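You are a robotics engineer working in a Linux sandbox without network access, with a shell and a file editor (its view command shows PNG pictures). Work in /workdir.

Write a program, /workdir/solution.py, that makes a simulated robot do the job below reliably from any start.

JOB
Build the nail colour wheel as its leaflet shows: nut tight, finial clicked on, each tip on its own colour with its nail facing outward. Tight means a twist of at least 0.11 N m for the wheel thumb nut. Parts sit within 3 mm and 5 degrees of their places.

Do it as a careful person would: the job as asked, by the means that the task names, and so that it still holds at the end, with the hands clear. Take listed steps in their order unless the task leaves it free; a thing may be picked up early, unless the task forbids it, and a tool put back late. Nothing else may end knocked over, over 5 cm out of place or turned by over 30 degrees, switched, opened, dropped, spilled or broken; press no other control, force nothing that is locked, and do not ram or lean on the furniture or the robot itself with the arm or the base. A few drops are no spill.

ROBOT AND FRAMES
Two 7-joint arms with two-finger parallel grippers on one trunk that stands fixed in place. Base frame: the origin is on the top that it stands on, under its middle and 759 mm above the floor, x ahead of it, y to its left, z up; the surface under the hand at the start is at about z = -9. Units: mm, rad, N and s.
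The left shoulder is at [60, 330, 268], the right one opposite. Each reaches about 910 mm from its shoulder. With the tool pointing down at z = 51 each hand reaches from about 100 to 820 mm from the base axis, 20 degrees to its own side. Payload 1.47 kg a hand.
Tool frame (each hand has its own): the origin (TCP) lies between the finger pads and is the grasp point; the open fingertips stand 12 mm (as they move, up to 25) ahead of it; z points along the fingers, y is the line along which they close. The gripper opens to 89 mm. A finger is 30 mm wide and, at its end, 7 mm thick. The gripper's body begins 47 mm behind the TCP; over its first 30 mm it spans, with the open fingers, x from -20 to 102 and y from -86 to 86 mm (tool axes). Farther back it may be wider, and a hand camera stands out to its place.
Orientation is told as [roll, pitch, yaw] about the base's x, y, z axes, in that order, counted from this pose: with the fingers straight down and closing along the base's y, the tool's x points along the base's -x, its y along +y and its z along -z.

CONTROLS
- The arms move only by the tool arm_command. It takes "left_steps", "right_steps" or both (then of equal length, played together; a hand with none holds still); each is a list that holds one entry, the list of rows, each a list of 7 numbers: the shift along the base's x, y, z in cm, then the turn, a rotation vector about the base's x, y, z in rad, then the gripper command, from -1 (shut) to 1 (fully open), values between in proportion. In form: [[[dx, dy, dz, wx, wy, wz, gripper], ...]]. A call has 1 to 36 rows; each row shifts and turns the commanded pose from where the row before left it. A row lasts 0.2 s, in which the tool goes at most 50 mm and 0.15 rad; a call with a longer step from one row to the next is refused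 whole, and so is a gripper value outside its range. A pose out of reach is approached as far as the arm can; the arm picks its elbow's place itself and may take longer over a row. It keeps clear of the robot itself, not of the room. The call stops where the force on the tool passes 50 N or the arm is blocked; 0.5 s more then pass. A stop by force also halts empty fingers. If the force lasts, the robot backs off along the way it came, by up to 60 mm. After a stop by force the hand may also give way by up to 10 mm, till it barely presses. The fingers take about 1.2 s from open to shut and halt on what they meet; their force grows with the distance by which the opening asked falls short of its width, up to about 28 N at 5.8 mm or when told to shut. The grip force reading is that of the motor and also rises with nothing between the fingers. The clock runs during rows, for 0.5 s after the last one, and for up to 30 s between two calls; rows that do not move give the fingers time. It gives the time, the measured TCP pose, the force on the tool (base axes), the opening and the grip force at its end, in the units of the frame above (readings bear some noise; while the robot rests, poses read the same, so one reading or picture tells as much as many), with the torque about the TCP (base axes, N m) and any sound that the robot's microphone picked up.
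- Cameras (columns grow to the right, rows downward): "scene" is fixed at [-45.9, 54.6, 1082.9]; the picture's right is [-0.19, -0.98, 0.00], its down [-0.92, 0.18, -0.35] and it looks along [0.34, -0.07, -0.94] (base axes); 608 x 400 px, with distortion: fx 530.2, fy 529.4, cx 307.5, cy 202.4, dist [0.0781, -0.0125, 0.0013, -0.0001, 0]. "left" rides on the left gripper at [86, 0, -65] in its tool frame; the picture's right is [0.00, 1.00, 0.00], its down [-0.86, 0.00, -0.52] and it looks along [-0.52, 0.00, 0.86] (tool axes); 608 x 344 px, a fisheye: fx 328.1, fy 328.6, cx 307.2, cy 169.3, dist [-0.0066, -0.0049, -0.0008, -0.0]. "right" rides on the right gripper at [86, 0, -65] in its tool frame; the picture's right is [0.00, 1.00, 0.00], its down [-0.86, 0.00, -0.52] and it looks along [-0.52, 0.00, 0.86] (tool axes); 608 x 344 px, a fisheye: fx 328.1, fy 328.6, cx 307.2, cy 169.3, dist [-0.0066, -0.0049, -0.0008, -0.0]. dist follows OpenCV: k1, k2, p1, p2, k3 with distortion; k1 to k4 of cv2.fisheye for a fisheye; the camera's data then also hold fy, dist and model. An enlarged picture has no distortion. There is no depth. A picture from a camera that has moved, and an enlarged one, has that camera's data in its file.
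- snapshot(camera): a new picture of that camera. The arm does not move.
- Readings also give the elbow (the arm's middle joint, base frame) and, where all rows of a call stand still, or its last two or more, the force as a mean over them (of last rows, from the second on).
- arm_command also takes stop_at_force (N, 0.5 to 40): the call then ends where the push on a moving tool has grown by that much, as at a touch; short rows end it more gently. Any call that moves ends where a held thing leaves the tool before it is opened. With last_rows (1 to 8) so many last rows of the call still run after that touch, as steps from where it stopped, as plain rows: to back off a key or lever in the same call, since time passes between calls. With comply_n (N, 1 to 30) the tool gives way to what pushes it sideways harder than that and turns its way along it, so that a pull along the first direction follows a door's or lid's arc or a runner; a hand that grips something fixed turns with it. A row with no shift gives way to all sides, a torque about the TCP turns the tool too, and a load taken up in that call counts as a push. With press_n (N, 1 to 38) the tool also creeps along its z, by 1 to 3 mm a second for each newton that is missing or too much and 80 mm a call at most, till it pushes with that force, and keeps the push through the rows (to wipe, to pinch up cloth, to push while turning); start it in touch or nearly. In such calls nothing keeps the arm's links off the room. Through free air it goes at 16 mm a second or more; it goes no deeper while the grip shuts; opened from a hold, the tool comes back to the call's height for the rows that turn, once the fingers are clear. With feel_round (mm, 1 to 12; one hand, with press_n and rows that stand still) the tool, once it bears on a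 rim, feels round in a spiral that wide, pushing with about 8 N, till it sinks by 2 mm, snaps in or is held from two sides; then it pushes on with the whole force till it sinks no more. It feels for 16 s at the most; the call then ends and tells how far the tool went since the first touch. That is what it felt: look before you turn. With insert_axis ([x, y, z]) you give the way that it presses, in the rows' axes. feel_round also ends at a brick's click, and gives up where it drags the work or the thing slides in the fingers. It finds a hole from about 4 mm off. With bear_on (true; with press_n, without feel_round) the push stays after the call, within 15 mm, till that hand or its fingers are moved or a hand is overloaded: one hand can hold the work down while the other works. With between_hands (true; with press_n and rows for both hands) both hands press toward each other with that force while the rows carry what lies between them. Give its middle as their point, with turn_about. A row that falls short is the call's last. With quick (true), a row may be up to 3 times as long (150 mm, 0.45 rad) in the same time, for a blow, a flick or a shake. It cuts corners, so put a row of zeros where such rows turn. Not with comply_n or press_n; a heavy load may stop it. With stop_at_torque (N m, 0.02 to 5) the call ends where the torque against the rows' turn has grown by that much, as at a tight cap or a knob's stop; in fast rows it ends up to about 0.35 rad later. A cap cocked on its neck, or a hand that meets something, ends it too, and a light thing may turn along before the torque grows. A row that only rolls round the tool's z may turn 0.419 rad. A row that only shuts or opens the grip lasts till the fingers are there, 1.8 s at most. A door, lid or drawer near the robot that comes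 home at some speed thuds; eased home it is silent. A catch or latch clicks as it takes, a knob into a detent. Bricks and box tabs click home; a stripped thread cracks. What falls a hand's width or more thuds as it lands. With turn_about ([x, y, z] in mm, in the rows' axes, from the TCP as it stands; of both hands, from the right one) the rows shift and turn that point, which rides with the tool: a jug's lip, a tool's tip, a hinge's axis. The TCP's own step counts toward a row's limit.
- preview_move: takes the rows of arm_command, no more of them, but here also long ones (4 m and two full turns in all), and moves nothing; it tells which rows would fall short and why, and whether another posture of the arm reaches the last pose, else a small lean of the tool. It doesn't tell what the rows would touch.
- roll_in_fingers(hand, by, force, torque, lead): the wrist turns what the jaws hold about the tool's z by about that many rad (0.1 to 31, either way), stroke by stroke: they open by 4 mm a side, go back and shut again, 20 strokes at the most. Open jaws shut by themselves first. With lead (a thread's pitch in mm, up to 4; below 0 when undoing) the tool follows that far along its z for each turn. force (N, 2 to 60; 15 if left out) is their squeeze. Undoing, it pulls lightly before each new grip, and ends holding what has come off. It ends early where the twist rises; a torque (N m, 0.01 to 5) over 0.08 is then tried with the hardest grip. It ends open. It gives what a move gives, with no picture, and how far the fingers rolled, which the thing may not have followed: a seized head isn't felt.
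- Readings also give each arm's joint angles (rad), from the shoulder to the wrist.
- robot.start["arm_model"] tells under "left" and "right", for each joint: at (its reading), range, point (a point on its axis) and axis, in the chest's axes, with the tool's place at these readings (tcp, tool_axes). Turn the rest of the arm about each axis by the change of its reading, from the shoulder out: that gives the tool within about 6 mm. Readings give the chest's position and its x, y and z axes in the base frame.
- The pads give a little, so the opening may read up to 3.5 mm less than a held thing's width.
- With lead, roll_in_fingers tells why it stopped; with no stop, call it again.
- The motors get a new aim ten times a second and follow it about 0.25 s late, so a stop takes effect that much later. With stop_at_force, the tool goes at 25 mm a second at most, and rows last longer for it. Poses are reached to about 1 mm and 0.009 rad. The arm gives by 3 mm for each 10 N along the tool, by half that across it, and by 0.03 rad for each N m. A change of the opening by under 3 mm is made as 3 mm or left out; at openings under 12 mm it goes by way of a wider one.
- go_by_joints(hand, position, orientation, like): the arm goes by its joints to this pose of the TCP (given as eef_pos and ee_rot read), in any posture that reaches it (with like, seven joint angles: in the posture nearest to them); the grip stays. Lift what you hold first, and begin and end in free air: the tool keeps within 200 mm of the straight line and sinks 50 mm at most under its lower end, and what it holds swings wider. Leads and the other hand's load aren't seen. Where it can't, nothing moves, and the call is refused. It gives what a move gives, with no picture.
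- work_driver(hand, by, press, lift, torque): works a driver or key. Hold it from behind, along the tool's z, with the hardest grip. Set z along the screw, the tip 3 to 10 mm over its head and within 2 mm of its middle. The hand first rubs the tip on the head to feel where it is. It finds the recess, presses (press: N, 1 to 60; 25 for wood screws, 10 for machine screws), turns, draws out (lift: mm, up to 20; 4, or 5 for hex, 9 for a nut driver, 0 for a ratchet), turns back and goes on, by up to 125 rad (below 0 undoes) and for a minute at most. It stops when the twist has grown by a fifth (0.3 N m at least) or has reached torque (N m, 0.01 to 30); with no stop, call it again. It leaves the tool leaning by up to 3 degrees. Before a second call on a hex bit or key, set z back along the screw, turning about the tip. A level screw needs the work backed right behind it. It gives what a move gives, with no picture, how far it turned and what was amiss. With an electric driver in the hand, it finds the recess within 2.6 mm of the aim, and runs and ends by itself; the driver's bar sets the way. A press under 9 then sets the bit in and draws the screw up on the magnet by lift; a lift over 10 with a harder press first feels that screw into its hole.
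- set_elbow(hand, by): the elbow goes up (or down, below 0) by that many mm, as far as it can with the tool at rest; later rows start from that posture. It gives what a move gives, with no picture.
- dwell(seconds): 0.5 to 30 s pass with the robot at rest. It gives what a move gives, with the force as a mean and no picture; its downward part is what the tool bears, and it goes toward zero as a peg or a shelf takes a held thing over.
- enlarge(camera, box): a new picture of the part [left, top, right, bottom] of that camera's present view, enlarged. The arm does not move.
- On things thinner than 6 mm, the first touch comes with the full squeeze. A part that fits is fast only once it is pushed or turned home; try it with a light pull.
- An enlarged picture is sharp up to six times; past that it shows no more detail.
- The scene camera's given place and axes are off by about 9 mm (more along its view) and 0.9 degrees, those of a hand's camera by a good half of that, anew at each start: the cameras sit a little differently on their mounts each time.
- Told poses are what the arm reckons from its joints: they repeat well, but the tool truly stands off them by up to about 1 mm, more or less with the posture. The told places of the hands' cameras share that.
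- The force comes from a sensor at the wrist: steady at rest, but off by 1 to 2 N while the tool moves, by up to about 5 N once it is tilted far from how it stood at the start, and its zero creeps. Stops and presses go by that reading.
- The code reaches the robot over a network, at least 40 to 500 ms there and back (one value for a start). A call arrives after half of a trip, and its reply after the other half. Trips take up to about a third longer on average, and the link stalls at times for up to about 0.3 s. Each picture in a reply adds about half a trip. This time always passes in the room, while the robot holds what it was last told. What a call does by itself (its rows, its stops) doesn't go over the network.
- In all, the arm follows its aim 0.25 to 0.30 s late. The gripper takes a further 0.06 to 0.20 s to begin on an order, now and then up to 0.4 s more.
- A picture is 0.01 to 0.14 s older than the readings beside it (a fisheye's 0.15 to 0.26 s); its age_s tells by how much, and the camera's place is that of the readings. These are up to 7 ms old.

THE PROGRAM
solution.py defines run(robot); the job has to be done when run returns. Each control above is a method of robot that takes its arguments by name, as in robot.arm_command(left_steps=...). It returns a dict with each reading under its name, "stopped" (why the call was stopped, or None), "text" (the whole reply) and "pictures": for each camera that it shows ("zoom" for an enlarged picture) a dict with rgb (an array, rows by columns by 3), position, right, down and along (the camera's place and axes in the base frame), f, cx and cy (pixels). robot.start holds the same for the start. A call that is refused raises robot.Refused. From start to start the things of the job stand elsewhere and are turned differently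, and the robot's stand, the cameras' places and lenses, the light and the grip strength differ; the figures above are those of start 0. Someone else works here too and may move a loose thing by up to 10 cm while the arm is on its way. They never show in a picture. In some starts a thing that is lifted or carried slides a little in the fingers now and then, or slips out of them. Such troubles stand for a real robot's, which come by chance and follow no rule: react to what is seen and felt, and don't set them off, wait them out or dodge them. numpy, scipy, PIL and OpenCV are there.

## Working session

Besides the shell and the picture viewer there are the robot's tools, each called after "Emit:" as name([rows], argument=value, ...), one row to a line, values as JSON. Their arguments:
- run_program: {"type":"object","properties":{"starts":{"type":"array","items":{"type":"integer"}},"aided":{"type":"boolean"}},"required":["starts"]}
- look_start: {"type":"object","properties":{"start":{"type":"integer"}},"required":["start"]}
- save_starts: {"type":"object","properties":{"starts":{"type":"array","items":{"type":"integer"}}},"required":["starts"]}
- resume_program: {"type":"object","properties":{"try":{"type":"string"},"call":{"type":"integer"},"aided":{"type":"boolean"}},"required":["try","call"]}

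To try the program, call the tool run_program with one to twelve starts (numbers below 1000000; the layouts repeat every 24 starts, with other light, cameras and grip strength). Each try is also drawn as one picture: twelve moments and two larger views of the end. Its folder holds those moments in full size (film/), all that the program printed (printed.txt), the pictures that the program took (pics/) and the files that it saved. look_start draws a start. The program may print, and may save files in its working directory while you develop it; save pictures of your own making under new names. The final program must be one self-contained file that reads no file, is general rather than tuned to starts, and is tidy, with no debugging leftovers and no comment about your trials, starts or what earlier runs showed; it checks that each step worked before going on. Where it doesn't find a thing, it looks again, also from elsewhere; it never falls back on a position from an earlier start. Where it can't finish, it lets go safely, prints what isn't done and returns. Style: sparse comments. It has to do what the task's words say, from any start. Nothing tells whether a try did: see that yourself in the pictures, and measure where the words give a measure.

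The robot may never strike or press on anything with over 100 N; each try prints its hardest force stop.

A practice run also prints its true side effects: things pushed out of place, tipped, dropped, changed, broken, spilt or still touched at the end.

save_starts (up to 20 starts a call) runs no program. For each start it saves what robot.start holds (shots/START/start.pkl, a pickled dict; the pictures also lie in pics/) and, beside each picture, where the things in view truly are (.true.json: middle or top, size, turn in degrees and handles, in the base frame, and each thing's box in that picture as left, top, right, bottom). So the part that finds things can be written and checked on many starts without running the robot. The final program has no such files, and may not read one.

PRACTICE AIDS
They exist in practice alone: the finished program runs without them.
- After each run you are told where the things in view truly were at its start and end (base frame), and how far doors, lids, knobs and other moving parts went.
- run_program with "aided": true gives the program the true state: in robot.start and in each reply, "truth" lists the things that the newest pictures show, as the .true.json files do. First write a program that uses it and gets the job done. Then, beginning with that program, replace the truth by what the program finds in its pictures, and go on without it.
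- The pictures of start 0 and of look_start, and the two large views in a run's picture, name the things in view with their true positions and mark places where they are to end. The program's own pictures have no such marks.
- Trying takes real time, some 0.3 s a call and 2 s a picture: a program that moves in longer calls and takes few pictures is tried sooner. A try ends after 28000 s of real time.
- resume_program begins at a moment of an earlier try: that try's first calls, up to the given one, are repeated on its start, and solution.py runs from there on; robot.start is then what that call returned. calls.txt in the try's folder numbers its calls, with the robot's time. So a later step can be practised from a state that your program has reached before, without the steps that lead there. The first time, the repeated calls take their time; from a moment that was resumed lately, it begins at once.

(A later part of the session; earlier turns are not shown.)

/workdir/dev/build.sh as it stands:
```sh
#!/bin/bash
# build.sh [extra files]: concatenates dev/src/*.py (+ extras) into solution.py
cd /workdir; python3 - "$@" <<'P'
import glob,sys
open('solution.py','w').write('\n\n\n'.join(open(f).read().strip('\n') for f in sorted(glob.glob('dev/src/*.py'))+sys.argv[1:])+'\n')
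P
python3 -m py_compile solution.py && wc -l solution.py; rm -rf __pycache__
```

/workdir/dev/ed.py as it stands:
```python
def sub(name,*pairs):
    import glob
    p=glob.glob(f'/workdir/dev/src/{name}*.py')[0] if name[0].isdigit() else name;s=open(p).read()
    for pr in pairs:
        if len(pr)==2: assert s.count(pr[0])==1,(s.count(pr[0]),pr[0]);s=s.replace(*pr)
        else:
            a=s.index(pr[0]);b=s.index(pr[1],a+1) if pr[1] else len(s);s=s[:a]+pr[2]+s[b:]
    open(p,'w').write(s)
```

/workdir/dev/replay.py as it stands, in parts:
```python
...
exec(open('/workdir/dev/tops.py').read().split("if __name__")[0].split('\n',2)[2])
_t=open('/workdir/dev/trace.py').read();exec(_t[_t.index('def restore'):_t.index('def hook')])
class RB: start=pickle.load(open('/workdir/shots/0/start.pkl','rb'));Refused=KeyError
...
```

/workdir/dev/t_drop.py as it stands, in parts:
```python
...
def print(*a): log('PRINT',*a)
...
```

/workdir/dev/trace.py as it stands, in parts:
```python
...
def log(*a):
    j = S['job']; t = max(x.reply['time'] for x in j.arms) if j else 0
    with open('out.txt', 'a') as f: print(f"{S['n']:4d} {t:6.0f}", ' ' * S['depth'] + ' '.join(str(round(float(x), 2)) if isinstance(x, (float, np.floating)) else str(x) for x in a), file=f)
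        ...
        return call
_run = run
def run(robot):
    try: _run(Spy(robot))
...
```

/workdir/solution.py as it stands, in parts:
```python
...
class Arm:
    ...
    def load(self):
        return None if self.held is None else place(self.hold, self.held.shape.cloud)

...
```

Emit:
run_program(starts=[122,123,124,131,132,133,134,138], aided=true)

```text
start 122: the program crashed; ended at 11 s after 5 calls; force stops 0; side effects: none; picture: runs/027_start122/film.png
truly, at the start (base frame, mm): wheel foot middle [340.0, -334.0, 47.0], turned 52.0 degrees; wheel collar middle [324.0, -185.0, 15.0], turned 134.0 degrees; shade wheel middle [150.0, -107.0, 11.0], turned -93.0 degrees; shade tip middle [640.0, -346.0, 17.0], turned 73.0 degrees; shade tip middle [690.0, -635.0, 17.0], turned 107.0 degrees; shade tip middle [727.0, -450.0, 25.0], turned 179.0 degrees; shade tip middle [513.0, -352.0, 25.0], turned -102.0 degrees; shade tip middle [677.0, -409.0, 25.0], turned 169.0 degrees; shade tip middle [471.0, -405.0, 25.0], turned 166.0 degrees; shade tip middle [590.0, -525.0, 25.0], turned -128.0 degrees; shade tip middle [441.0, -368.0, 25.0], turned -17.0 degrees; shade tip middle [499.0, -582.0, 1.0], turned -34.0 degrees; shade tip middle [469.0, -290.0, 25.0], turned 104.0 degrees; wheel thumb nut middle [257.0, -274.0, 1.0], turned 60.0 degrees; wheel finial middle [360.0, -158.0, 12.0], turned -69.0 degrees; colour wheel leaflet middle [558.0, -74.0, 125.0], turned -51.0 degrees
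truly, at the end (base frame, mm): wheel foot middle [340.0, -334.0, 47.0], turned 52.0 degrees; wheel collar middle [324.0, -185.0, 15.0], turned 134.0 degrees; shade wheel middle [150.0, -107.0, 11.0], turned -93.0 degrees; shade tip middle [640.0, -346.0, 17.0], turned 73.0 degrees; shade tip middle [690.0, -635.0, 17.0], turned 107.0 degrees; shade tip middle [727.0, -450.0, 25.0], turned 179.0 degrees; shade tip middle [513.0, -352.0, 25.0], turned -102.0 degrees; shade tip middle [677.0, -409.0, 25.0], turned 169.0 degrees; shade tip middle [471.0, -405.0, 25.0], turned 166.0 degrees; shade tip middle [590.0, -525.0, 25.0], turned -128.0 degrees; shade tip middle [441.0, -368.0, 25.0], turned -17.0 degrees; shade tip middle [499.0, -582.0, 1.0], turned -34.0 degrees; shade tip middle [469.0, -290.0, 25.0], turned 104.0 degrees; wheel thumb nut middle [257.0, -274.0, 1.0], turned 60.0 degrees; wheel finial middle [360.0, -158.0, 12.0], turned -69.0 degrees; colour wheel leaflet middle [558.0, -74.0, 125.0], turned -51.0 degrees
]), ' | '.join(extra)[:260])
    ~~~^^^^^^^^^^^^^^^^^^^^^^^^^^^^^^^^^^^^^^^^^^^^^^^^^^^^^^^^^^^^^^^^^^^^^^^^^^^^^^^^^^^^^^^^^^^^^^^^^^^^^^^^^^^^^^^^^^^^^^^^^^^^^^^^^^^^^^^^^^^^^^^^^^^^^^^^^^^^^^^^^^^^^^^^^^^^^^^^^^^^^^^^^^^^^^^^^^^^^^^^^^^^^^^^^^^^^^^^^^^^^^^^^^^^^^^^^^^^^^^^^^^^^
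  File "solution.py", line 2213, in log
    with open('out.txt', 'a') as f: print(f"{S['n']:4d} {t:6.0f}", ' ' * S['depth'] + ' '.join(str(round(float(x), 2)) if isinstance(x, (float, np.floating)) else str(x) for x in a), file=f)
                                    ~~~~~^^^^^^^^^^^^^^^^^^^^^^^^^^^^^^^^^^^^^^^^^^^^^^^^^^^^^^^^^^^^^^^^^^^^^^^^^^^^^^^^^^^^^^^^^^^^^^^^^^^^^^^^^^^^^^^^^^^^^^^^^^^^^^^^^^^^^^^^^^^^^^^^^^^^^
TypeError: print() got an unexpected keyword argument 'file'

During handling of the above exception, another exception occurred:

Traceback (most recent call last):
  File "solution.py", line 2315, in run
    except Exception: log(traceback.format_exc()); raise
                      ~~~^^^^^^^^^^^^^^^^^^^^^^^^
  File "solution.py", line 2213, in log
    with open('out.txt', 'a') as f: print(f"{S['n']:4d} {t:6.0f}", ' ' * S['depth'] + ' '.join(str(round(float(x), 2)) if isinstance(x, (float, np.floating)) else str(x) for x in a), file=f)
                                    ~~~~~^^^^^^^^^^^^^^^^^^^^^^^^^^^^^^^^^^^^^^^^^^^^^^^^^^^^^^^^^^^^^^^^^^^^^^^^^^^^^^^^^^^^^^^^^^^^^^^^^^^^^^^^^^^^^^^^^^^^^^^^^^^^^^^^^^^^^^^^^^^^^^^^^^^^^
TypeError: print() got an unexpected keyword argument 'file'

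During handling of the above exception, another exception occurred:

Traceback (most recent call last):
  File "solution.py", line 2316, in run
    finally: log('real', time.time() - S['t0']); pickle.dump(state(S['job']), open('state_end.pkl', 'wb'))
             ~~~^^^^^^^^^^^^^^^^^^^^^^^^^^^^^^^
  File "solution.py", line 2213, in log
    with open('out.txt', 'a') as f: print(f"{S['n']:4d} {t:6.0f}", ' ' * S['depth'] + ' '.join(str(round(float(x), 2)) if isinstance(x, (float, np.floating)) else str(x) for x in a), file=f)
                                    ~~~~~^^^^^^^^^^^^^^^^^^^^^^^^^^^^^^^^^^^^^^^^^^^^^^^^^^^^^^^^^^^^^^^^^^^^^^^^^^^^^^^^^^^^^^^^^^^^^^^^^^^^^^^^^^^^^^^^^^^^^^^^^^^^^^^^^^^^^^^^^^^^^^^^^^^^^
TypeError: print() got an unexpected keyword argument 'file'

start 123: the program crashed; ended at 12 s after 5 calls; force stops 0; side effects: none; picture: runs/027_start123/film.png
truly, at the start (base frame, mm): wheel foot middle [340.0, 321.0, 49.0], turned -102.0 degrees; wheel collar middle [335.0, 420.0, 17.0], turned -15.0 degrees; shade wheel middle [311.0, 602.0, 13.0], turned -120.0 degrees; shade tip middle [350.0, 67.0, 26.0], turned -166.0 degrees; shade tip middle [64.0, -48.0, 18.0], turned -158.0 degrees; shade tip middle [285.0, -3.0, 26.0], turned 171.0 degrees; shade tip middle [396.0, 0.0, 2.0], turned -105.0 degrees; shade tip middle [276.0, 97.0, 26.0], turned 102.0 degrees; shade tip middle [199.0, 192.0, 26.0], turned 168.0 degrees; shade tip middle [93.0, 68.0, 18.0], turned 125.0 degrees; shade tip middle [208.0, 141.0, 26.0], turned 104.0 degrees; shade tip middle [200.0, -103.0, 18.0], turned 77.0 degrees; shade tip middle [232.0, 181.0, 26.0], turned -128.0 degrees; wheel thumb nut middle [233.0, 325.0, 9.0], turned -76.0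 degrees; wheel finial middle [436.0, 460.0, 14.0], turned -141.0 degrees; colour wheel leaflet middle [556.0, 248.0, 126.0], turned -104.0 degrees
truly, at the end (base frame, mm): wheel foot middle [340.0, 321.0, 49.0], turned -102.0 degrees; wheel collar middle [335.0, 420.0, 17.0], turned -15.0 degrees; shade wheel middle [311.0, 602.0, 13.0], turned -120.0 degrees; shade tip middle [350.0, 67.0, 26.0], turned -166.0 degrees; shade tip middle [64.0, -48.0, 18.0], turned -158.0 degrees; shade tip middle [285.0, -3.0, 26.0], turned 171.0 degrees; shade tip middle [396.0, 0.0, 2.0], turned -105.0 degrees; shade tip middle [276.0, 97.0, 26.0], turned 102.0 degrees; shade tip middle [199.0, 192.0, 26.0], turned 168.0 degrees; shade tip middle [93.0, 68.0, 18.0], turned 125.0 degrees; shade tip middle [208.0, 141.0, 26.0], turned 104.0 degrees; shade tip middle [200.0, -103.0, 18.0], turned 77.0 degrees; shade tip middle [232.0, 181.0, 26.0], turned -128.0 degrees; wheel thumb nut middle [233.0, 325.0, 9.0], turned -76.0 degrees; wheel finial middle [436.0, 460.0, 14.0], turned -141.0 degrees; colour wheel leaflet middle [556.0, 248.0, 126.0], turned -104.0 degrees
]), ' | '.join(extra)[:260])
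    ~~~^^^^^^^^^^^^^^^^^^^^^^^^^^^^^^^^^^^^^^^^^^^^^^^^^^^^^^^^^^^^^^^^^^^^^^^^^^^^^^^^^^^^^^^^^^^^^^^^^^^^^^^^^^^^^^^^^^^^^^^^^^^^^^^^^^^^^^^^^^^^^^^^^^^^^^^^^^^^^^^^^^^^^^^^^^^^^^^^^^^^^^^^^^^^^^^^^^^^^^^^^^^^^^^^^^^^^^^^^^^^^^^^^^^^^^^^^^^^^^^^^^^^^
  File "solution.py", line 2213, in log
    with open('out.txt', 'a') as f: print(f"{S['n']:4d} {t:6.0f}", ' ' * S['depth'] + ' '.join(str(round(float(x), 2)) if isinstance(x, (float, np.floating)) else str(x) for x in a), file=f)
                                    ~~~~~^^^^^^^^^^^^^^^^^^^^^^^^^^^^^^^^^^^^^^^^^^^^^^^^^^^^^^^^^^^^^^^^^^^^^^^^^^^^^^^^^^^^^^^^^^^^^^^^^^^^^^^^^^^^^^^^^^^^^^^^^^^^^^^^^^^^^^^^^^^^^^^^^^^^^
TypeError: print() got an unexpected keyword argument 'file'

During handling of the above exception, another exception occurred:

Traceback (most recent call last):
  File "solution.py", line 2315, in run
    except Exception: log(traceback.format_exc()); raise
                      ~~~^^^^^^^^^^^^^^^^^^^^^^^^
  File "solution.py", line 2213, in log
    with open('out.txt', 'a') as f: print(f"{S['n']:4d} {t:6.0f}", ' ' * S['depth'] + ' '.join(str(round(float(x), 2)) if isinstance(x, (float, np.floating)) else str(x) for x in a), file=f)
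                                    ~~~~~^^^^^^^^^^^^^^^^^^^^^^^^^^^^^^^^^^^^^^^^^^^^^^^^^^^^^^^^^^^^^^^^^^^^^^^^^^^^^^^^^^^^^^^^^^^^^^^^^^^^^^^^^^^^^^^^^^^^^^^^^^^^^^^^^^^^^^^^^^^^^^^^^^^^^
TypeError: print() got an unexpected keyword argument 'file'

During handling of the above exception, another exception occurred:

Traceback (most recent call last):
  File "solution.py", line 2316, in run
    finally: log('real', time.time() - S['t0']); pickle.dump(state(S['job']), open('state_end.pkl', 'wb'))
             ~~~^^^^^^^^^^^^^^^^^^^^^^^^^^^^^^^
  File "solution.py", line 2213, in log
    with open('out.txt', 'a') as f: print(f"{S['n']:4d} {t:6.0f}", ' ' * S['depth'] + ' '.join(str(round(float(x), 2)) if isinstance(x, (float, np.floating)) else str(x) for x in a), file=f)
                                    ~~~~~^^^^^^^^^^^^^^^^^^^^^^^^^^^^^^^^^^^^^^^^^^^^^^^^^^^^^^^^^^^^^^^^^^^^^^^^^^^^^^^^^^^^^^^^^^^^^^^^^^^^^^^^^^^^^^^^^^^^^^^^^^^^^^^^^^^^^^^^^^^^^^^^^^^^^
TypeError: print() got an unexpected keyword argument 'file'

start 124: the program crashed; ended at 12 s after 5 calls; force stops 0; side effects: none; picture: runs/027_start124/film.png
truly, at the start (base frame, mm): wheel foot middle [325.0, -116.0, 47.0], turned -77.0 degrees; wheel collar middle [248.0, -191.0, 15.0], turned 108.0 degrees; shade wheel middle [243.0, 117.0, 11.0], turned -167.0 degrees; shade tip middle [286.0, -331.0, 25.0], turned 175.0 degrees; shade tip middle [225.0, -464.0, 17.0], turned 21.0 degrees; shade tip middle [444.0, -443.0, 25.0], turned -33.0 degrees; shade tip middle [348.0, -383.0, 25.0], turned -150.0 degrees; shade tip middle [193.0, -248.0, 1.0], turned 99.0 degrees; shade tip middle [224.0, -145.0, 25.0], turned 153.0 degrees; shade tip middle [292.0, -471.0,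 25.0], turned -59.0 degrees; shade tip middle [271.0, -272.0, 25.0], turned -97.0 degrees; shade tip middle [190.0, -549.0, 17.0], turned -52.0 degrees; shade tip middle [517.0, -390.0, 1.0], turned -83.0 degrees; wheel thumb nut middle [332.0, -240.0, 8.0], turned 33.0 degrees; wheel finial middle [418.0, -95.0, 4.0], turned 142.0 degrees; colour wheel leaflet middle [553.0, -95.0, 125.0], turned -76.0 degrees
truly, at the end (base frame, mm): wheel foot middle [325.0, -116.0, 47.0], turned -77.0 degrees; wheel collar middle [248.0, -191.0, 15.0], turned 108.0 degrees; shade wheel middle [243.0, 117.0, 11.0], turned -167.0 degrees; shade tip middle [286.0, -331.0, 25.0], turned 175.0 degrees; shade tip middle [225.0, -464.0, 17.0], turned 21.0 degrees; shade tip middle [444.0, -443.0, 25.0], turned -33.0 degrees; shade tip middle [348.0, -383.0, 25.0], turned -150.0 degrees; shade tip middle [193.0, -248.0, 1.0], turned 99.0 degrees; shade tip middle [224.0, -145.0, 25.0], turned 153.0 degrees; shade tip middle [292.0, -471.0, 25.0], turned -59.0 degrees; shade tip middle [271.0, -272.0, 25.0], turned -97.0 degrees; shade tip middle [190.0, -549.0, 17.0], turned -52.0 degrees; shade tip middle [517.0, -390.0, 1.0], turned -83.0 degrees; wheel thumb nut middle [332.0, -240.0, 8.0], turned 33.0 degrees; wheel finial middle [418.0, -95.0, 4.0], turned 142.0 degrees; colour wheel leaflet middle [553.0, -95.0, 125.0], turned -76.0 degrees
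]), ' | '.join(extra)[:260])
    ~~~^^^^^^^^^^^^^^^^^^^^^^^^^^^^^^^^^^^^^^^^^^^^^^^^^^^^^^^^^^^^^^^^^^^^^^^^^^^^^^^^^^^^^^^^^^^^^^^^^^^^^^^^^^^^^^^^^^^^^^^^^^^^^^^^^^^^^^^^^^^^^^^^^^^^^^^^^^^^^^^^^^^^^^^^^^^^^^^^^^^^^^^^^^^^^^^^^^^^^^^^^^^^^^^^^^^^^^^^^^^^^^^^^^^^^^^^^^^^^^^^^^^^^
  File "solution.py", line 2213, in log
    with open('out.txt', 'a') as f: print(f"{S['n']:4d} {t:6.0f}", ' ' * S['depth'] + ' '.join(str(round(float(x), 2)) if isinstance(x, (float, np.floating)) else str(x) for x in a), file=f)
                                    ~~~~~^^^^^^^^^^^^^^^^^^^^^^^^^^^^^^^^^^^^^^^^^^^^^^^^^^^^^^^^^^^^^^^^^^^^^^^^^^^^^^^^^^^^^^^^^^^^^^^^^^^^^^^^^^^^^^^^^^^^^^^^^^^^^^^^^^^^^^^^^^^^^^^^^^^^^
TypeError: print() got an unexpected keyword argument 'file'

During handling of the above exception, another exception occurred:

Traceback (most recent call last):
  File "solution.py", line 2315, in run
    except Exception: log(traceback.format_exc()); raise
                      ~~~^^^^^^^^^^^^^^^^^^^^^^^^
  File "solution.py", line 2213, in log
    with open('out.txt', 'a') as f: print(f"{S['n']:4d} {t:6.0f}", ' ' * S['depth'] + ' '.join(str(round(float(x), 2)) if isinstance(x, (float, np.floating)) else str(x) for x in a), file=f)
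                                    ~~~~~^^^^^^^^^^^^^^^^^^^^^^^^^^^^^^^^^^^^^^^^^^^^^^^^^^^^^^^^^^^^^^^^^^^^^^^^^^^^^^^^^^^^^^^^^^^^^^^^^^^^^^^^^^^^^^^^^^^^^^^^^^^^^^^^^^^^^^^^^^^^^^^^^^^^^
TypeError: print() got an unexpected keyword argument 'file'

During handling of the above exception, another exception occurred:

Traceback (most recent call last):
  File "solution.py", line 2316, in run
    finally: log('real', time.time() - S['t0']); pickle.dump(state(S['job']), open('state_end.pkl', 'wb'))
             ~~~^^^^^^^^^^^^^^^^^^^^^^^^^^^^^^^
  File "solution.py", line 2213, in log
    with open('out.txt', 'a') as f: print(f"{S['n']:4d} {t:6.0f}", ' ' * S['depth'] + ' '.join(str(round(float(x), 2)) if isinstance(x, (float, np.floating)) else str(x) for x in a), file=f)
                                    ~~~~~^^^^^^^^^^^^^^^^^^^^^^^^^^^^^^^^^^^^^^^^^^^^^^^^^^^^^^^^^^^^^^^^^^^^^^^^^^^^^^^^^^^^^^^^^^^^^^^^^^^^^^^^^^^^^^^^^^^^^^^^^^^^^^^^^^^^^^^^^^^^^^^^^^^^^
TypeError: print() got an unexpected keyword argument 'file'

start 131: the program crashed; ended at 11 s after 5 calls; force stops 0; side effects: none; picture: runs/027_start131/film.png
truly, at the start (base frame, mm): wheel foot middle [243.0, 395.0, 51.0], turned 64.0 degrees; wheel collar middle [249.0, 540.0, 19.0], turned 80.0 degrees; shade wheel middle [282.0, 681.0, 15.0], turned -116.0 degrees; shade tip middle [257.0, 207.0, 29.0], turned -102.0 degrees; shade tip middle [106.0, -42.0, 21.0], turned 57.0 degrees; shade tip middle [221.0, 224.0, 29.0], turned -8.0 degrees; shade tip middle [244.0, 160.0, 29.0], turned -47.0 degrees; shade tip middle [386.0, 105.0, 29.0], turned 108.0 degrees; shade tip middle [379.0, 43.0, 29.0], turned -100.0 degrees; shade tip middle [154.0, -38.0, 21.0], turned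 -145.0 degrees; shade tip middle [305.0, 262.0, 29.0], turned 89.0 degrees; shade tip middle [43.0, 119.0, 21.0], turned -158.0 degrees; shade tip middle [442.0, 13.0, 5.0], turned 94.0 degrees; wheel thumb nut middle [264.0, 281.0, 12.0], turned -32.0 degrees; wheel finial middle [394.0, 258.0, 16.0], turned -8.0 degrees; client towel middle [369.0, -192.0, 25.0], its own corners [[271.0, -233.0, -1.0], [393.0, -170.0, -1.0], [517.0, -161.0, -1.0], [265.0, -210.0, 25.0]], 19% lying open
truly, at the end (base frame, mm): wheel foot middle [243.0, 395.0, 51.0], turned 64.0 degrees; wheel collar middle [249.0, 540.0, 19.0], turned 80.0 degrees; shade wheel middle [282.0, 681.0, 15.0], turned -116.0 degrees; shade tip middle [257.0, 207.0, 29.0], turned -102.0 degrees; shade tip middle [106.0, -42.0, 21.0], turned 57.0 degrees; shade tip middle [221.0, 224.0, 29.0], turned -8.0 degrees; shade tip middle [244.0, 160.0, 29.0], turned -47.0 degrees; shade tip middle [386.0, 105.0, 29.0], turned 108.0 degrees; shade tip middle [379.0, 43.0, 29.0], turned -100.0 degrees; shade tip middle [154.0, -38.0, 21.0], turned -145.0 degrees; shade tip middle [305.0, 262.0, 29.0], turned 89.0 degrees; shade tip middle [43.0, 119.0, 21.0], turned -158.0 degrees; shade tip middle [442.0, 13.0, 5.0], turned 94.0 degrees; wheel thumb nut middle [264.0, 281.0, 12.0], turned -32.0 degrees; wheel finial middle [394.0, 258.0, 16.0], turned -8.0 degrees; client towel middle [369.0, -192.0, 25.0], its own corners [[271.0, -233.0, -1.0], [393.0, -170.0, -1.0], [517.0, -161.0, -1.0], [265.0, -210.0, 25.0]], 19% lying open
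]), ' | '.join(extra)[:260])
    ~~~^^^^^^^^^^^^^^^^^^^^^^^^^^^^^^^^^^^^^^^^^^^^^^^^^^^^^^^^^^^^^^^^^^^^^^^^^^^^^^^^^^^^^^^^^^^^^^^^^^^^^^^^^^^^^^^^^^^^^^^^^^^^^^^^^^^^^^^^^^^^^^^^^^^^^^^^^^^^^^^^^^^^^^^^^^^^^^^^^^^^^^^^^^^^^^^^^^^^^^^^^^^^^^^^^^^^^^^^^^^^^^^^^^^^^^^^^^^^^^^^^^^^^
  File "solution.py", line 2213, in log
    with open('out.txt', 'a') as f: print(f"{S['n']:4d} {t:6.0f}", ' ' * S['depth'] + ' '.join(str(round(float(x), 2)) if isinstance(x, (float, np.floating)) else str(x) for x in a), file=f)
                                    ~~~~~^^^^^^^^^^^^^^^^^^^^^^^^^^^^^^^^^^^^^^^^^^^^^^^^^^^^^^^^^^^^^^^^^^^^^^^^^^^^^^^^^^^^^^^^^^^^^^^^^^^^^^^^^^^^^^^^^^^^^^^^^^^^^^^^^^^^^^^^^^^^^^^^^^^^^
TypeError: print() got an unexpected keyword argument 'file'

During handling of the above exception, another exception occurred:

Traceback (most recent call last):
  File "solution.py", line 2315, in run
    except Exception: log(traceback.format_exc()); raise
                      ~~~^^^^^^^^^^^^^^^^^^^^^^^^
  File "solution.py", line 2213, in log
    with open('out.txt', 'a') as f: print(f"{S['n']:4d} {t:6.0f}", ' ' * S['depth'] + ' '.join(str(round(float(x), 2)) if isinstance(x, (float, np.floating)) else str(x) for x in a), file=f)
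                                    ~~~~~^^^^^^^^^^^^^^^^^^^^^^^^^^^^^^^^^^^^^^^^^^^^^^^^^^^^^^^^^^^^^^^^^^^^^^^^^^^^^^^^^^^^^^^^^^^^^^^^^^^^^^^^^^^^^^^^^^^^^^^^^^^^^^^^^^^^^^^^^^^^^^^^^^^^^
TypeError: print() got an unexpected keyword argument 'file'

During handling of the above exception, another exception occurred:

Traceback (most recent call last):
  File "solution.py", line 2316, in run
    finally: log('real', time.time() - S['t0']); pickle.dump(state(S['job']), open('state_end.pkl', 'wb'))
             ~~~^^^^^^^^^^^^^^^^^^^^^^^^^^^^^^^
  File "solution.py", line 2213, in log
    with open('out.txt', 'a') as f: print(f"{S['n']:4d} {t:6.0f}", ' ' * S['depth'] + ' '.join(str(round(float(x), 2)) if isinstance(x, (float, np.floating)) else str(x) for x in a), file=f)
                                    ~~~~~^^^^^^^^^^^^^^^^^^^^^^^^^^^^^^^^^^^^^^^^^^^^^^^^^^^^^^^^^^^^^^^^^^^^^^^^^^^^^^^^^^^^^^^^^^^^^^^^^^^^^^^^^^^^^^^^^^^^^^^^^^^^^^^^^^^^^^^^^^^^^^^^^^^^^
TypeError: print() got an unexpected keyword argument 'file'

start 132: the program crashed; ended at 11 s after 5 calls; force stops 0; side effects: none; picture: runs/027_start132/film.png
truly, at the start (base frame, mm): wheel foot middle [457.0, 252.0, 47.0], turned -140.0 degrees; wheel collar middle [344.0, 278.0, 15.0], turned -75.0 degrees; shade wheel middle [655.0, 460.0, 11.0], turned -140.0 degrees; shade tip middle [316.0, 194.0, 25.0], turned 132.0 degrees; shade tip middle [152.0, 110.0, 25.0], turned 8.0 degrees; shade tip middle [214.0, 34.0, 25.0], turned -167.0 degrees; shade tip middle [293.0, 24.0, 25.0], turned -52.0 degrees; shade tip middle [279.0, 138.0, 25.0], turned -26.0 degrees; shade tip middle [276.0, -56.0, 1.0], turned 37.0 degrees; shade tip middle [151.0, 249.0, 17.0], turned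 3.0 degrees; shade tip middle [277.0, 221.0, 25.0], turned 37.0 degrees; shade tip middle [164.0, 205.0, 17.0], turned 160.0 degrees; shade tip middle [369.0, 191.0, 25.0], turned 123.0 degrees; wheel thumb nut middle [485.0, 359.0, 8.0], turned -104.0 degrees; wheel finial middle [709.0, 302.0, 4.0], turned 29.0 degrees; colour wheel leaflet middle [560.0, 62.0, 125.0], turned -136.0 degrees
truly, at the end (base frame, mm): wheel foot middle [457.0, 252.0, 47.0], turned -140.0 degrees; wheel collar middle [344.0, 278.0, 15.0], turned -75.0 degrees; shade wheel middle [655.0, 460.0, 11.0], turned -140.0 degrees; shade tip middle [316.0, 194.0, 25.0], turned 132.0 degrees; shade tip middle [152.0, 110.0, 25.0], turned 8.0 degrees; shade tip middle [214.0, 34.0, 25.0], turned -167.0 degrees; shade tip middle [293.0, 24.0, 25.0], turned -52.0 degrees; shade tip middle [279.0, 138.0, 25.0], turned -26.0 degrees; shade tip middle [276.0, -56.0, 1.0], turned 37.0 degrees; shade tip middle [151.0, 249.0, 17.0], turned 3.0 degrees; shade tip middle [277.0, 221.0, 25.0], turned 37.0 degrees; shade tip middle [164.0, 205.0, 17.0], turned 160.0 degrees; shade tip middle [369.0, 191.0, 25.0], turned 123.0 degrees; wheel thumb nut middle [485.0, 359.0, 8.0], turned -104.0 degrees; wheel finial middle [709.0, 302.0, 4.0], turned 29.0 degrees; colour wheel leaflet middle [560.0, 62.0, 125.0], turned -136.0 degrees
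]), ' | '.join(extra)[:260])
    ~~~^^^^^^^^^^^^^^^^^^^^^^^^^^^^^^^^^^^^^^^^^^^^^^^^^^^^^^^^^^^^^^^^^^^^^^^^^^^^^^^^^^^^^^^^^^^^^^^^^^^^^^^^^^^^^^^^^^^^^^^^^^^^^^^^^^^^^^^^^^^^^^^^^^^^^^^^^^^^^^^^^^^^^^^^^^^^^^^^^^^^^^^^^^^^^^^^^^^^^^^^^^^^^^^^^^^^^^^^^^^^^^^^^^^^^^^^^^^^^^^^^^^^^
  File "solution.py", line 2213, in log
    with open('out.txt', 'a') as f: print(f"{S['n']:4d} {t:6.0f}", ' ' * S['depth'] + ' '.join(str(round(float(x), 2)) if isinstance(x, (float, np.floating)) else str(x) for x in a), file=f)
                                    ~~~~~^^^^^^^^^^^^^^^^^^^^^^^^^^^^^^^^^^^^^^^^^^^^^^^^^^^^^^^^^^^^^^^^^^^^^^^^^^^^^^^^^^^^^^^^^^^^^^^^^^^^^^^^^^^^^^^^^^^^^^^^^^^^^^^^^^^^^^^^^^^^^^^^^^^^^
TypeError: print() got an unexpected keyword argument 'file'

During handling of the above exception, another exception occurred:

Traceback (most recent call last):
  File "solution.py", line 2315, in run
    except Exception: log(traceback.format_exc()); raise
                      ~~~^^^^^^^^^^^^^^^^^^^^^^^^
  File "solution.py", line 2213, in log
    with open('out.txt', 'a') as f: print(f"{S['n']:4d} {t:6.0f}", ' ' * S['depth'] + ' '.join(str(round(float(x), 2)) if isinstance(x, (float, np.floating)) else str(x) for x in a), file=f)
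                                    ~~~~~^^^^^^^^^^^^^^^^^^^^^^^^^^^^^^^^^^^^^^^^^^^^^^^^^^^^^^^^^^^^^^^^^^^^^^^^^^^^^^^^^^^^^^^^^^^^^^^^^^^^^^^^^^^^^^^^^^^^^^^^^^^^^^^^^^^^^^^^^^^^^^^^^^^^^
TypeError: print() got an unexpected keyword argument 'file'

During handling of the above exception, another exception occurred:

Traceback (most recent call last):
  File "solution.py", line 2316, in run
    finally: log('real', time.time() - S['t0']); pickle.dump(state(S['job']), open('state_end.pkl', 'wb'))
             ~~~^^^^^^^^^^^^^^^^^^^^^^^^^^^^^^^
  File "solution.py", line 2213, in log
    with open('out.txt', 'a') as f: print(f"{S['n']:4d} {t:6.0f}", ' ' * S['depth'] + ' '.join(str(round(float(x), 2)) if isinstance(x, (float, np.floating)) else str(x) for x in a), file=f)
                                    ~~~~~^^^^^^^^^^^^^^^^^^^^^^^^^^^^^^^^^^^^^^^^^^^^^^^^^^^^^^^^^^^^^^^^^^^^^^^^^^^^^^^^^^^^^^^^^^^^^^^^^^^^^^^^^^^^^^^^^^^^^^^^^^^^^^^^^^^^^^^^^^^^^^^^^^^^^
TypeError: print() got an unexpected keyword argument 'file'

start 133: the program crashed; ended at 11 s after 5 calls; force stops 0; side effects: none; picture: runs/027_start133/film.png
truly, at the start (base frame, mm): wheel foot middle [296.0, -309.0, 51.0], turned -158.0 degrees; wheel collar middle [429.0, -362.0, 19.0], turned -79.0 degrees; shade wheel middle [140.0, -114.0, 15.0], turned 37.0 degrees; shade tip middle [291.0, -494.0, 21.0], turned -80.0 degrees; shade tip middle [530.0, -602.0, 29.0], turned 16.0 degrees; shade tip middle [319.0, -434.0, 5.0], turned 131.0 degrees; shade tip middle [349.0, -196.0, 29.0], turned -26.0 degrees; shade tip middle [673.0, -421.0, 5.0], turned 133.0 degrees; shade tip middle [439.0, -412.0, 29.0], turned 42.0 degrees; shade tip middle [409.0, -552.0, 5.0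], turned 125.0 degrees; shade tip middle [596.0, -574.0, 29.0], turned -120.0 degrees; shade tip middle [639.0, -661.0, 21.0], turned -37.0 degrees; shade tip middle [504.0, -419.0, 29.0], turned -123.0 degrees; wheel thumb nut middle [455.0, -453.0, 12.0], turned 12.0 degrees; wheel finial middle [414.0, -125.0, 8.0], turned 30.0 degrees; colour wheel leaflet middle [566.0, -119.0, 129.0], turned -52.0 degrees
truly, at the end (base frame, mm): wheel foot middle [296.0, -309.0, 51.0], turned -158.0 degrees; wheel collar middle [429.0, -362.0, 19.0], turned -79.0 degrees; shade wheel middle [140.0, -114.0, 15.0], turned 37.0 degrees; shade tip middle [291.0, -494.0, 21.0], turned -80.0 degrees; shade tip middle [530.0, -602.0, 29.0], turned 16.0 degrees; shade tip middle [319.0, -434.0, 5.0], turned 131.0 degrees; shade tip middle [349.0, -196.0, 29.0], turned -26.0 degrees; shade tip middle [673.0, -421.0, 5.0], turned 133.0 degrees; shade tip middle [439.0, -412.0, 29.0], turned 42.0 degrees; shade tip middle [409.0, -552.0, 5.0], turned 125.0 degrees; shade tip middle [596.0, -574.0, 29.0], turned -120.0 degrees; shade tip middle [639.0, -661.0, 21.0], turned -37.0 degrees; shade tip middle [504.0, -419.0, 29.0], turned -123.0 degrees; wheel thumb nut middle [455.0, -453.0, 12.0], turned 12.0 degrees; wheel finial middle [414.0, -125.0, 8.0], turned 30.0 degrees; colour wheel leaflet middle [566.0, -119.0, 129.0], turned -52.0 degrees
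]), ' | '.join(extra)[:260])
    ~~~^^^^^^^^^^^^^^^^^^^^^^^^^^^^^^^^^^^^^^^^^^^^^^^^^^^^^^^^^^^^^^^^^^^^^^^^^^^^^^^^^^^^^^^^^^^^^^^^^^^^^^^^^^^^^^^^^^^^^^^^^^^^^^^^^^^^^^^^^^^^^^^^^^^^^^^^^^^^^^^^^^^^^^^^^^^^^^^^^^^^^^^^^^^^^^^^^^^^^^^^^^^^^^^^^^^^^^^^^^^^^^^^^^^^^^^^^^^^^^^^^^^^^
  File "solution.py", line 2213, in log
    with open('out.txt', 'a') as f: print(f"{S['n']:4d} {t:6.0f}", ' ' * S['depth'] + ' '.join(str(round(float(x), 2)) if isinstance(x, (float, np.floating)) else str(x) for x in a), file=f)
                                    ~~~~~^^^^^^^^^^^^^^^^^^^^^^^^^^^^^^^^^^^^^^^^^^^^^^^^^^^^^^^^^^^^^^^^^^^^^^^^^^^^^^^^^^^^^^^^^^^^^^^^^^^^^^^^^^^^^^^^^^^^^^^^^^^^^^^^^^^^^^^^^^^^^^^^^^^^^
TypeError: print() got an unexpected keyword argument 'file'

During handling of the above exception, another exception occurred:

Traceback (most recent call last):
  File "solution.py", line 2315, in run
    except Exception: log(traceback.format_exc()); raise
                      ~~~^^^^^^^^^^^^^^^^^^^^^^^^
  File "solution.py", line 2213, in log
    with open('out.txt', 'a') as f: print(f"{S['n']:4d} {t:6.0f}", ' ' * S['depth'] + ' '.join(str(round(float(x), 2)) if isinstance(x, (float, np.floating)) else str(x) for x in a), file=f)
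                                    ~~~~~^^^^^^^^^^^^^^^^^^^^^^^^^^^^^^^^^^^^^^^^^^^^^^^^^^^^^^^^^^^^^^^^^^^^^^^^^^^^^^^^^^^^^^^^^^^^^^^^^^^^^^^^^^^^^^^^^^^^^^^^^^^^^^^^^^^^^^^^^^^^^^^^^^^^^
TypeError: print() got an unexpected keyword argument 'file'

During handling of the above exception, another exception occurred:

Traceback (most recent call last):
  File "solution.py", line 2316, in run
    finally: log('real', time.time() - S['t0']); pickle.dump(state(S['job']), open('state_end.pkl', 'wb'))
             ~~~^^^^^^^^^^^^^^^^^^^^^^^^^^^^^^^
  File "solution.py", line 2213, in log
    with open('out.txt', 'a') as f: print(f"{S['n']:4d} {t:6.0f}", ' ' * S['depth'] + ' '.join(str(round(float(x), 2)) if isinstance(x, (float, np.floating)) else str(x) for x in a), file=f)
                                    ~~~~~^^^^^^^^^^^^^^^^^^^^^^^^^^^^^^^^^^^^^^^^^^^^^^^^^^^^^^^^^^^^^^^^^^^^^^^^^^^^^^^^^^^^^^^^^^^^^^^^^^^^^^^^^^^^^^^^^^^^^^^^^^^^^^^^^^^^^^^^^^^^^^^^^^^^^
TypeError: print() got an unexpected keyword argument 'file'

start 134: the program crashed; ended at 10 s after 4 calls; force stops 0; side effects: none; picture: runs/027_start134/film.png
truly, at the start (base frame, mm): wheel foot middle [339.0, -350.0, 46.0], turned -82.0 degrees; wheel collar middle [270.0, -227.0, 14.0], turned -16.0 degrees; shade wheel middle [238.0, -46.0, 10.0], turned 70.0 degrees; shade tip middle [295.0, -488.0, 24.0], turned -33.0 degrees; shade tip middle [253.0, -802.0, 16.0], turned 155.0 degrees; shade tip middle [250.0, -407.0, 24.0], turned -3.0 degrees; shade tip middle [289.0, -551.0, 24.0], turned -45.0 degrees; shade tip middle [209.0, -571.0, -1.0], turned -80.0 degrees; shade tip middle [440.0, -670.0, 24.0], turned -162.0 degrees; shade tip middle [126.0, -638.0,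 16.0], turned -124.0 degrees; shade tip middle [345.0, -469.0, 24.0], turned 35.0 degrees; shade tip middle [174.0, -631.0, 16.0], turned 90.0 degrees; shade tip middle [364.0, -523.0, 24.0], turned 32.0 degrees; wheel thumb nut middle [244.0, -348.0, 6.0], turned 89.0 degrees; wheel finial middle [418.0, -177.0, 3.0], turned -5.0 degrees; colour wheel leaflet middle [562.0, -319.0, 123.0], turned -82.0 degrees
truly, at the end (base frame, mm): wheel foot middle [339.0, -350.0, 46.0], turned -82.0 degrees; wheel collar middle [270.0, -227.0, 14.0], turned -16.0 degrees; shade wheel middle [238.0, -46.0, 10.0], turned 70.0 degrees; shade tip middle [295.0, -488.0, 24.0], turned -33.0 degrees; shade tip middle [253.0, -802.0, 16.0], turned 155.0 degrees; shade tip middle [250.0, -407.0, 24.0], turned -3.0 degrees; shade tip middle [289.0, -551.0, 24.0], turned -45.0 degrees; shade tip middle [209.0, -571.0, -1.0], turned -80.0 degrees; shade tip middle [440.0, -670.0, 24.0], turned -162.0 degrees; shade tip middle [126.0, -638.0, 16.0], turned -124.0 degrees; shade tip middle [345.0, -469.0, 24.0], turned 35.0 degrees; shade tip middle [174.0, -631.0, 16.0], turned 90.0 degrees; shade tip middle [364.0, -523.0, 24.0], turned 32.0 degrees; wheel thumb nut middle [244.0, -348.0, 6.0], turned 89.0 degrees; wheel finial middle [418.0, -177.0, 3.0], turned -5.0 degrees; colour wheel leaflet middle [562.0, -319.0, 123.0], turned -82.0 degrees
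]), ' | '.join(extra)[:260])
    ~~~^^^^^^^^^^^^^^^^^^^^^^^^^^^^^^^^^^^^^^^^^^^^^^^^^^^^^^^^^^^^^^^^^^^^^^^^^^^^^^^^^^^^^^^^^^^^^^^^^^^^^^^^^^^^^^^^^^^^^^^^^^^^^^^^^^^^^^^^^^^^^^^^^^^^^^^^^^^^^^^^^^^^^^^^^^^^^^^^^^^^^^^^^^^^^^^^^^^^^^^^^^^^^^^^^^^^^^^^^^^^^^^^^^^^^^^^^^^^^^^^^^^^^
  File "solution.py", line 2213, in log
    with open('out.txt', 'a') as f: print(f"{S['n']:4d} {t:6.0f}", ' ' * S['depth'] + ' '.join(str(round(float(x), 2)) if isinstance(x, (float, np.floating)) else str(x) for x in a), file=f)
                                    ~~~~~^^^^^^^^^^^^^^^^^^^^^^^^^^^^^^^^^^^^^^^^^^^^^^^^^^^^^^^^^^^^^^^^^^^^^^^^^^^^^^^^^^^^^^^^^^^^^^^^^^^^^^^^^^^^^^^^^^^^^^^^^^^^^^^^^^^^^^^^^^^^^^^^^^^^^
TypeError: print() got an unexpected keyword argument 'file'

During handling of the above exception, another exception occurred:

Traceback (most recent call last):
  File "solution.py", line 2315, in run
    except Exception: log(traceback.format_exc()); raise
                      ~~~^^^^^^^^^^^^^^^^^^^^^^^^
  File "solution.py", line 2213, in log
    with open('out.txt', 'a') as f: print(f"{S['n']:4d} {t:6.0f}", ' ' * S['depth'] + ' '.join(str(round(float(x), 2)) if isinstance(x, (float, np.floating)) else str(x) for x in a), file=f)
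                                    ~~~~~^^^^^^^^^^^^^^^^^^^^^^^^^^^^^^^^^^^^^^^^^^^^^^^^^^^^^^^^^^^^^^^^^^^^^^^^^^^^^^^^^^^^^^^^^^^^^^^^^^^^^^^^^^^^^^^^^^^^^^^^^^^^^^^^^^^^^^^^^^^^^^^^^^^^^
TypeError: print() got an unexpected keyword argument 'file'

During handling of the above exception, another exception occurred:

Traceback (most recent call last):
  File "solution.py", line 2316, in run
    finally: log('real', time.time() - S['t0']); pickle.dump(state(S['job']), open('state_end.pkl', 'wb'))
             ~~~^^^^^^^^^^^^^^^^^^^^^^^^^^^^^^^
  File "solution.py", line 2213, in log
    with open('out.txt', 'a') as f: print(f"{S['n']:4d} {t:6.0f}", ' ' * S['depth'] + ' '.join(str(round(float(x), 2)) if isinstance(x, (float, np.floating)) else str(x) for x in a), file=f)
                                    ~~~~~^^^^^^^^^^^^^^^^^^^^^^^^^^^^^^^^^^^^^^^^^^^^^^^^^^^^^^^^^^^^^^^^^^^^^^^^^^^^^^^^^^^^^^^^^^^^^^^^^^^^^^^^^^^^^^^^^^^^^^^^^^^^^^^^^^^^^^^^^^^^^^^^^^^^^
TypeError: print() got an unexpected keyword argument 'file'

start 138: the program crashed; ended at 12 s after 5 calls; force stops 0; side effects: none; picture: runs/027_start138/film.png
truly, at the start (base frame, mm): wheel foot middle [336.0, 364.0, 46.0], turned -96.0 degrees; wheel collar middle [244.0, 418.0, 14.0], turned 103.0 degrees; shade wheel middle [338.0, 650.0, 10.0], turned -96.0 degrees; shade tip middle [415.0, 6.0, -1.0], turned 92.0 degrees; shade tip middle [168.0, -9.0, 15.0], turned 80.0 degrees; shade tip middle [228.0, 258.0, 23.0], turned -175.0 degrees; shade tip middle [314.0, 230.0, 23.0], turned -9.0 degrees; shade tip middle [224.0, 217.0, 23.0], turned -69.0 degrees; shade tip middle [325.0, 195.0, 23.0], turned -10.0 degrees; shade tip middle [92.0, 144.0, 15.0], turned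 103.0 degrees; shade tip middle [310.0, 159.0, 23.0], turned 68.0 degrees; shade tip middle [114.0, 104.0, 15.0], turned -96.0 degrees; shade tip middle [368.0, 35.0, 23.0], turned 6.0 degrees; wheel thumb nut middle [268.0, 224.0, 6.0], turned -80.0 degrees; wheel finial middle [386.0, 178.0, 10.0], turned 148.0 degrees; client towel middle [342.0, -186.0, 20.0], its own corners [[242.0, -222.0, -7.0], [367.0, -165.0, -7.0], [491.0, -164.0, -7.0], [237.0, -198.0, 20.0]], 19% lying open
truly, at the end (base frame, mm): wheel foot middle [336.0, 364.0, 46.0], turned -96.0 degrees; wheel collar middle [244.0, 418.0, 14.0], turned 103.0 degrees; shade wheel middle [338.0, 650.0, 10.0], turned -96.0 degrees; shade tip middle [415.0, 6.0, -1.0], turned 92.0 degrees; shade tip middle [168.0, -9.0, 15.0], turned 80.0 degrees; shade tip middle [228.0, 258.0, 23.0], turned -175.0 degrees; shade tip middle [314.0, 230.0, 23.0], turned -9.0 degrees; shade tip middle [224.0, 217.0, 23.0], turned -69.0 degrees; shade tip middle [325.0, 195.0, 23.0], turned -10.0 degrees; shade tip middle [92.0, 144.0, 15.0], turned 103.0 degrees; shade tip middle [310.0, 159.0, 23.0], turned 68.0 degrees; shade tip middle [114.0, 104.0, 15.0], turned -96.0 degrees; shade tip middle [368.0, 35.0, 23.0], turned 6.0 degrees; wheel thumb nut middle [268.0, 224.0, 6.0], turned -80.0 degrees; wheel finial middle [386.0, 178.0, 10.0], turned 148.0 degrees; gel polish bottle middle [800.0, -104.0, 162.0], turned 178.0 degrees
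]), ' | '.join(extra)[:260])
    ~~~^^^^^^^^^^^^^^^^^^^^^^^^^^^^^^^^^^^^^^^^^^^^^^^^^^^^^^^^^^^^^^^^^^^^^^^^^^^^^^^^^^^^^^^^^^^^^^^^^^^^^^^^^^^^^^^^^^^^^^^^^^^^^^^^^^^^^^^^^^^^^^^^^^^^^^^^^^^^^^^^^^^^^^^^^^^^^^^^^^^^^^^^^^^^^^^^^^^^^^^^^^^^^^^^^^^^^^^^^^^^^^^^^^^^^^^^^^^^^^^^^^^^^
  File "solution.py", line 2213, in log
    with open('out.txt', 'a') as f: print(f"{S['n']:4d} {t:6.0f}", ' ' * S['depth'] + ' '.join(str(round(float(x), 2)) if isinstance(x, (float, np.floating)) else str(x) for x in a), file=f)
                                    ~~~~~^^^^^^^^^^^^^^^^^^^^^^^^^^^^^^^^^^^^^^^^^^^^^^^^^^^^^^^^^^^^^^^^^^^^^^^^^^^^^^^^^^^^^^^^^^^^^^^^^^^^^^^^^^^^^^^^^^^^^^^^^^^^^^^^^^^^^^^^^^^^^^^^^^^^^
TypeError: print() got an unexpected keyword argument 'file'

During handling of the above exception, another exception occurred:

Traceback (most recent call last):
  File "solution.py", line 2315, in run
    except Exception: log(traceback.format_exc()); raise
                      ~~~^^^^^^^^^^^^^^^^^^^^^^^^
  File "solution.py", line 2213, in log
    with open('out.txt', 'a') as f: print(f"{S['n']:4d} {t:6.0f}", ' ' * S['depth'] + ' '.join(str(round(float(x), 2)) if isinstance(x, (float, np.floating)) else str(x) for x in a), file=f)
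                                    ~~~~~^^^^^^^^^^^^^^^^^^^^^^^^^^^^^^^^^^^^^^^^^^^^^^^^^^^^^^^^^^^^^^^^^^^^^^^^^^^^^^^^^^^^^^^^^^^^^^^^^^^^^^^^^^^^^^^^^^^^^^^^^^^^^^^^^^^^^^^^^^^^^^^^^^^^^
TypeError: print() got an unexpected keyword argument 'file'

During handling of the above exception, another exception occurred:

Traceback (most recent call last):
  File "solution.py", line 2316, in run
    finally: log('real', time.time() - S['t0']); pickle.dump(state(S['job']), open('state_end.pkl', 'wb'))
             ~~~^^^^^^^^^^^^^^^^^^^^^^^^^^^^^^^
  File "solution.py", line 2213, in log
    with open('out.txt', 'a') as f: print(f"{S['n']:4d} {t:6.0f}", ' ' * S['depth'] + ' '.join(str(round(float(x), 2)) if isinstance(x, (float, np.floating)) else str(x) for x in a), file=f)
                                    ~~~~~^^^^^^^^^^^^^^^^^^^^^^^^^^^^^^^^^^^^^^^^^^^^^^^^^^^^^^^^^^^^^^^^^^^^^^^^^^^^^^^^^^^^^^^^^^^^^^^^^^^^^^^^^^^^^^^^^^^^^^^^^^^^^^^^^^^^^^^^^^^^^^^^^^^^^
TypeError: print() got an unexpected keyword argument 'file'
```

```bash
cd /workdir && sed -i "/^def print/d" dev/t_drop.py && PYTHONPATH=dev python3 - <<'E'
from ed import sub
sub('/workdir/dev/trace.py',("    except Exception: log(traceback.format_exc()); raise\n","    except Exception as e: log(traceback.format_exc()); print('CRASH', repr(e)[:100])\n"),
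("_run = run\n","import builtins\ndef print(*a, **k): (log if not k and str(a[0]).startswith('Trying') else builtins.print)(*a, **k)\n_run = run\n"))
E
cat > dev/smoke.py <<'E'
"""runs the built solution.py against a dummy robot for some calls"""
import os,pickle,runpy,numpy as np
from scipy.spatial.transform import Rotation
os.makedirs('/tmp/smoke',exist_ok=True);os.chdir('/tmp/smoke');G=runpy.run_path('/workdir/solution.py');ST=pickle.load(open('/workdir/shots/0/start.pkl','rb'))
class Done(BaseException): pass
class R:
    Refused=KeyError;start=ST;r=dict(ST,stopped=None,text='ok');n=0
    def arm_command(s,**k):
        h='left' if 'left_steps' in k else 'right';p=G['tool_pose'](s.r[h+'_eef_pos'],*s.r[h+'_ee_rot'][::-1])
        for r in k[h+'_steps'][0]: p=G['frame'](p[:3,3]+10*np.array(r[:3]),(G['turn'](r[3:6])@p)[:3,:3])
        s.r[h+'_eef_pos']=p[:3,3];s.r[h+'_ee_rot']=Rotation.from_matrix((p@G['POINT_DOWN'])[:3,:3]).as_euler('ZYX')[::-1];return dict(s.r)
    def set_elbow(s,**k): return dict(s.r)
    go_by_joints=preview_move=set_elbow
    def enlarge(s,**k):
        s.n+=1
        if s.n>43: raise Done
        return dict(pictures=dict(zoom=ST['pictures']['left']))
try: G['run'](R())
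except Done: print('smoke ok')
E
dev/build.sh dev/trace.py dev/t_drop.py && python3 dev/smoke.py; python3 -m pyflakes solution.py 2>&1 | head
```

```text
2354 solution.py
smoke ok
python3.13: No module named pyflakes
```

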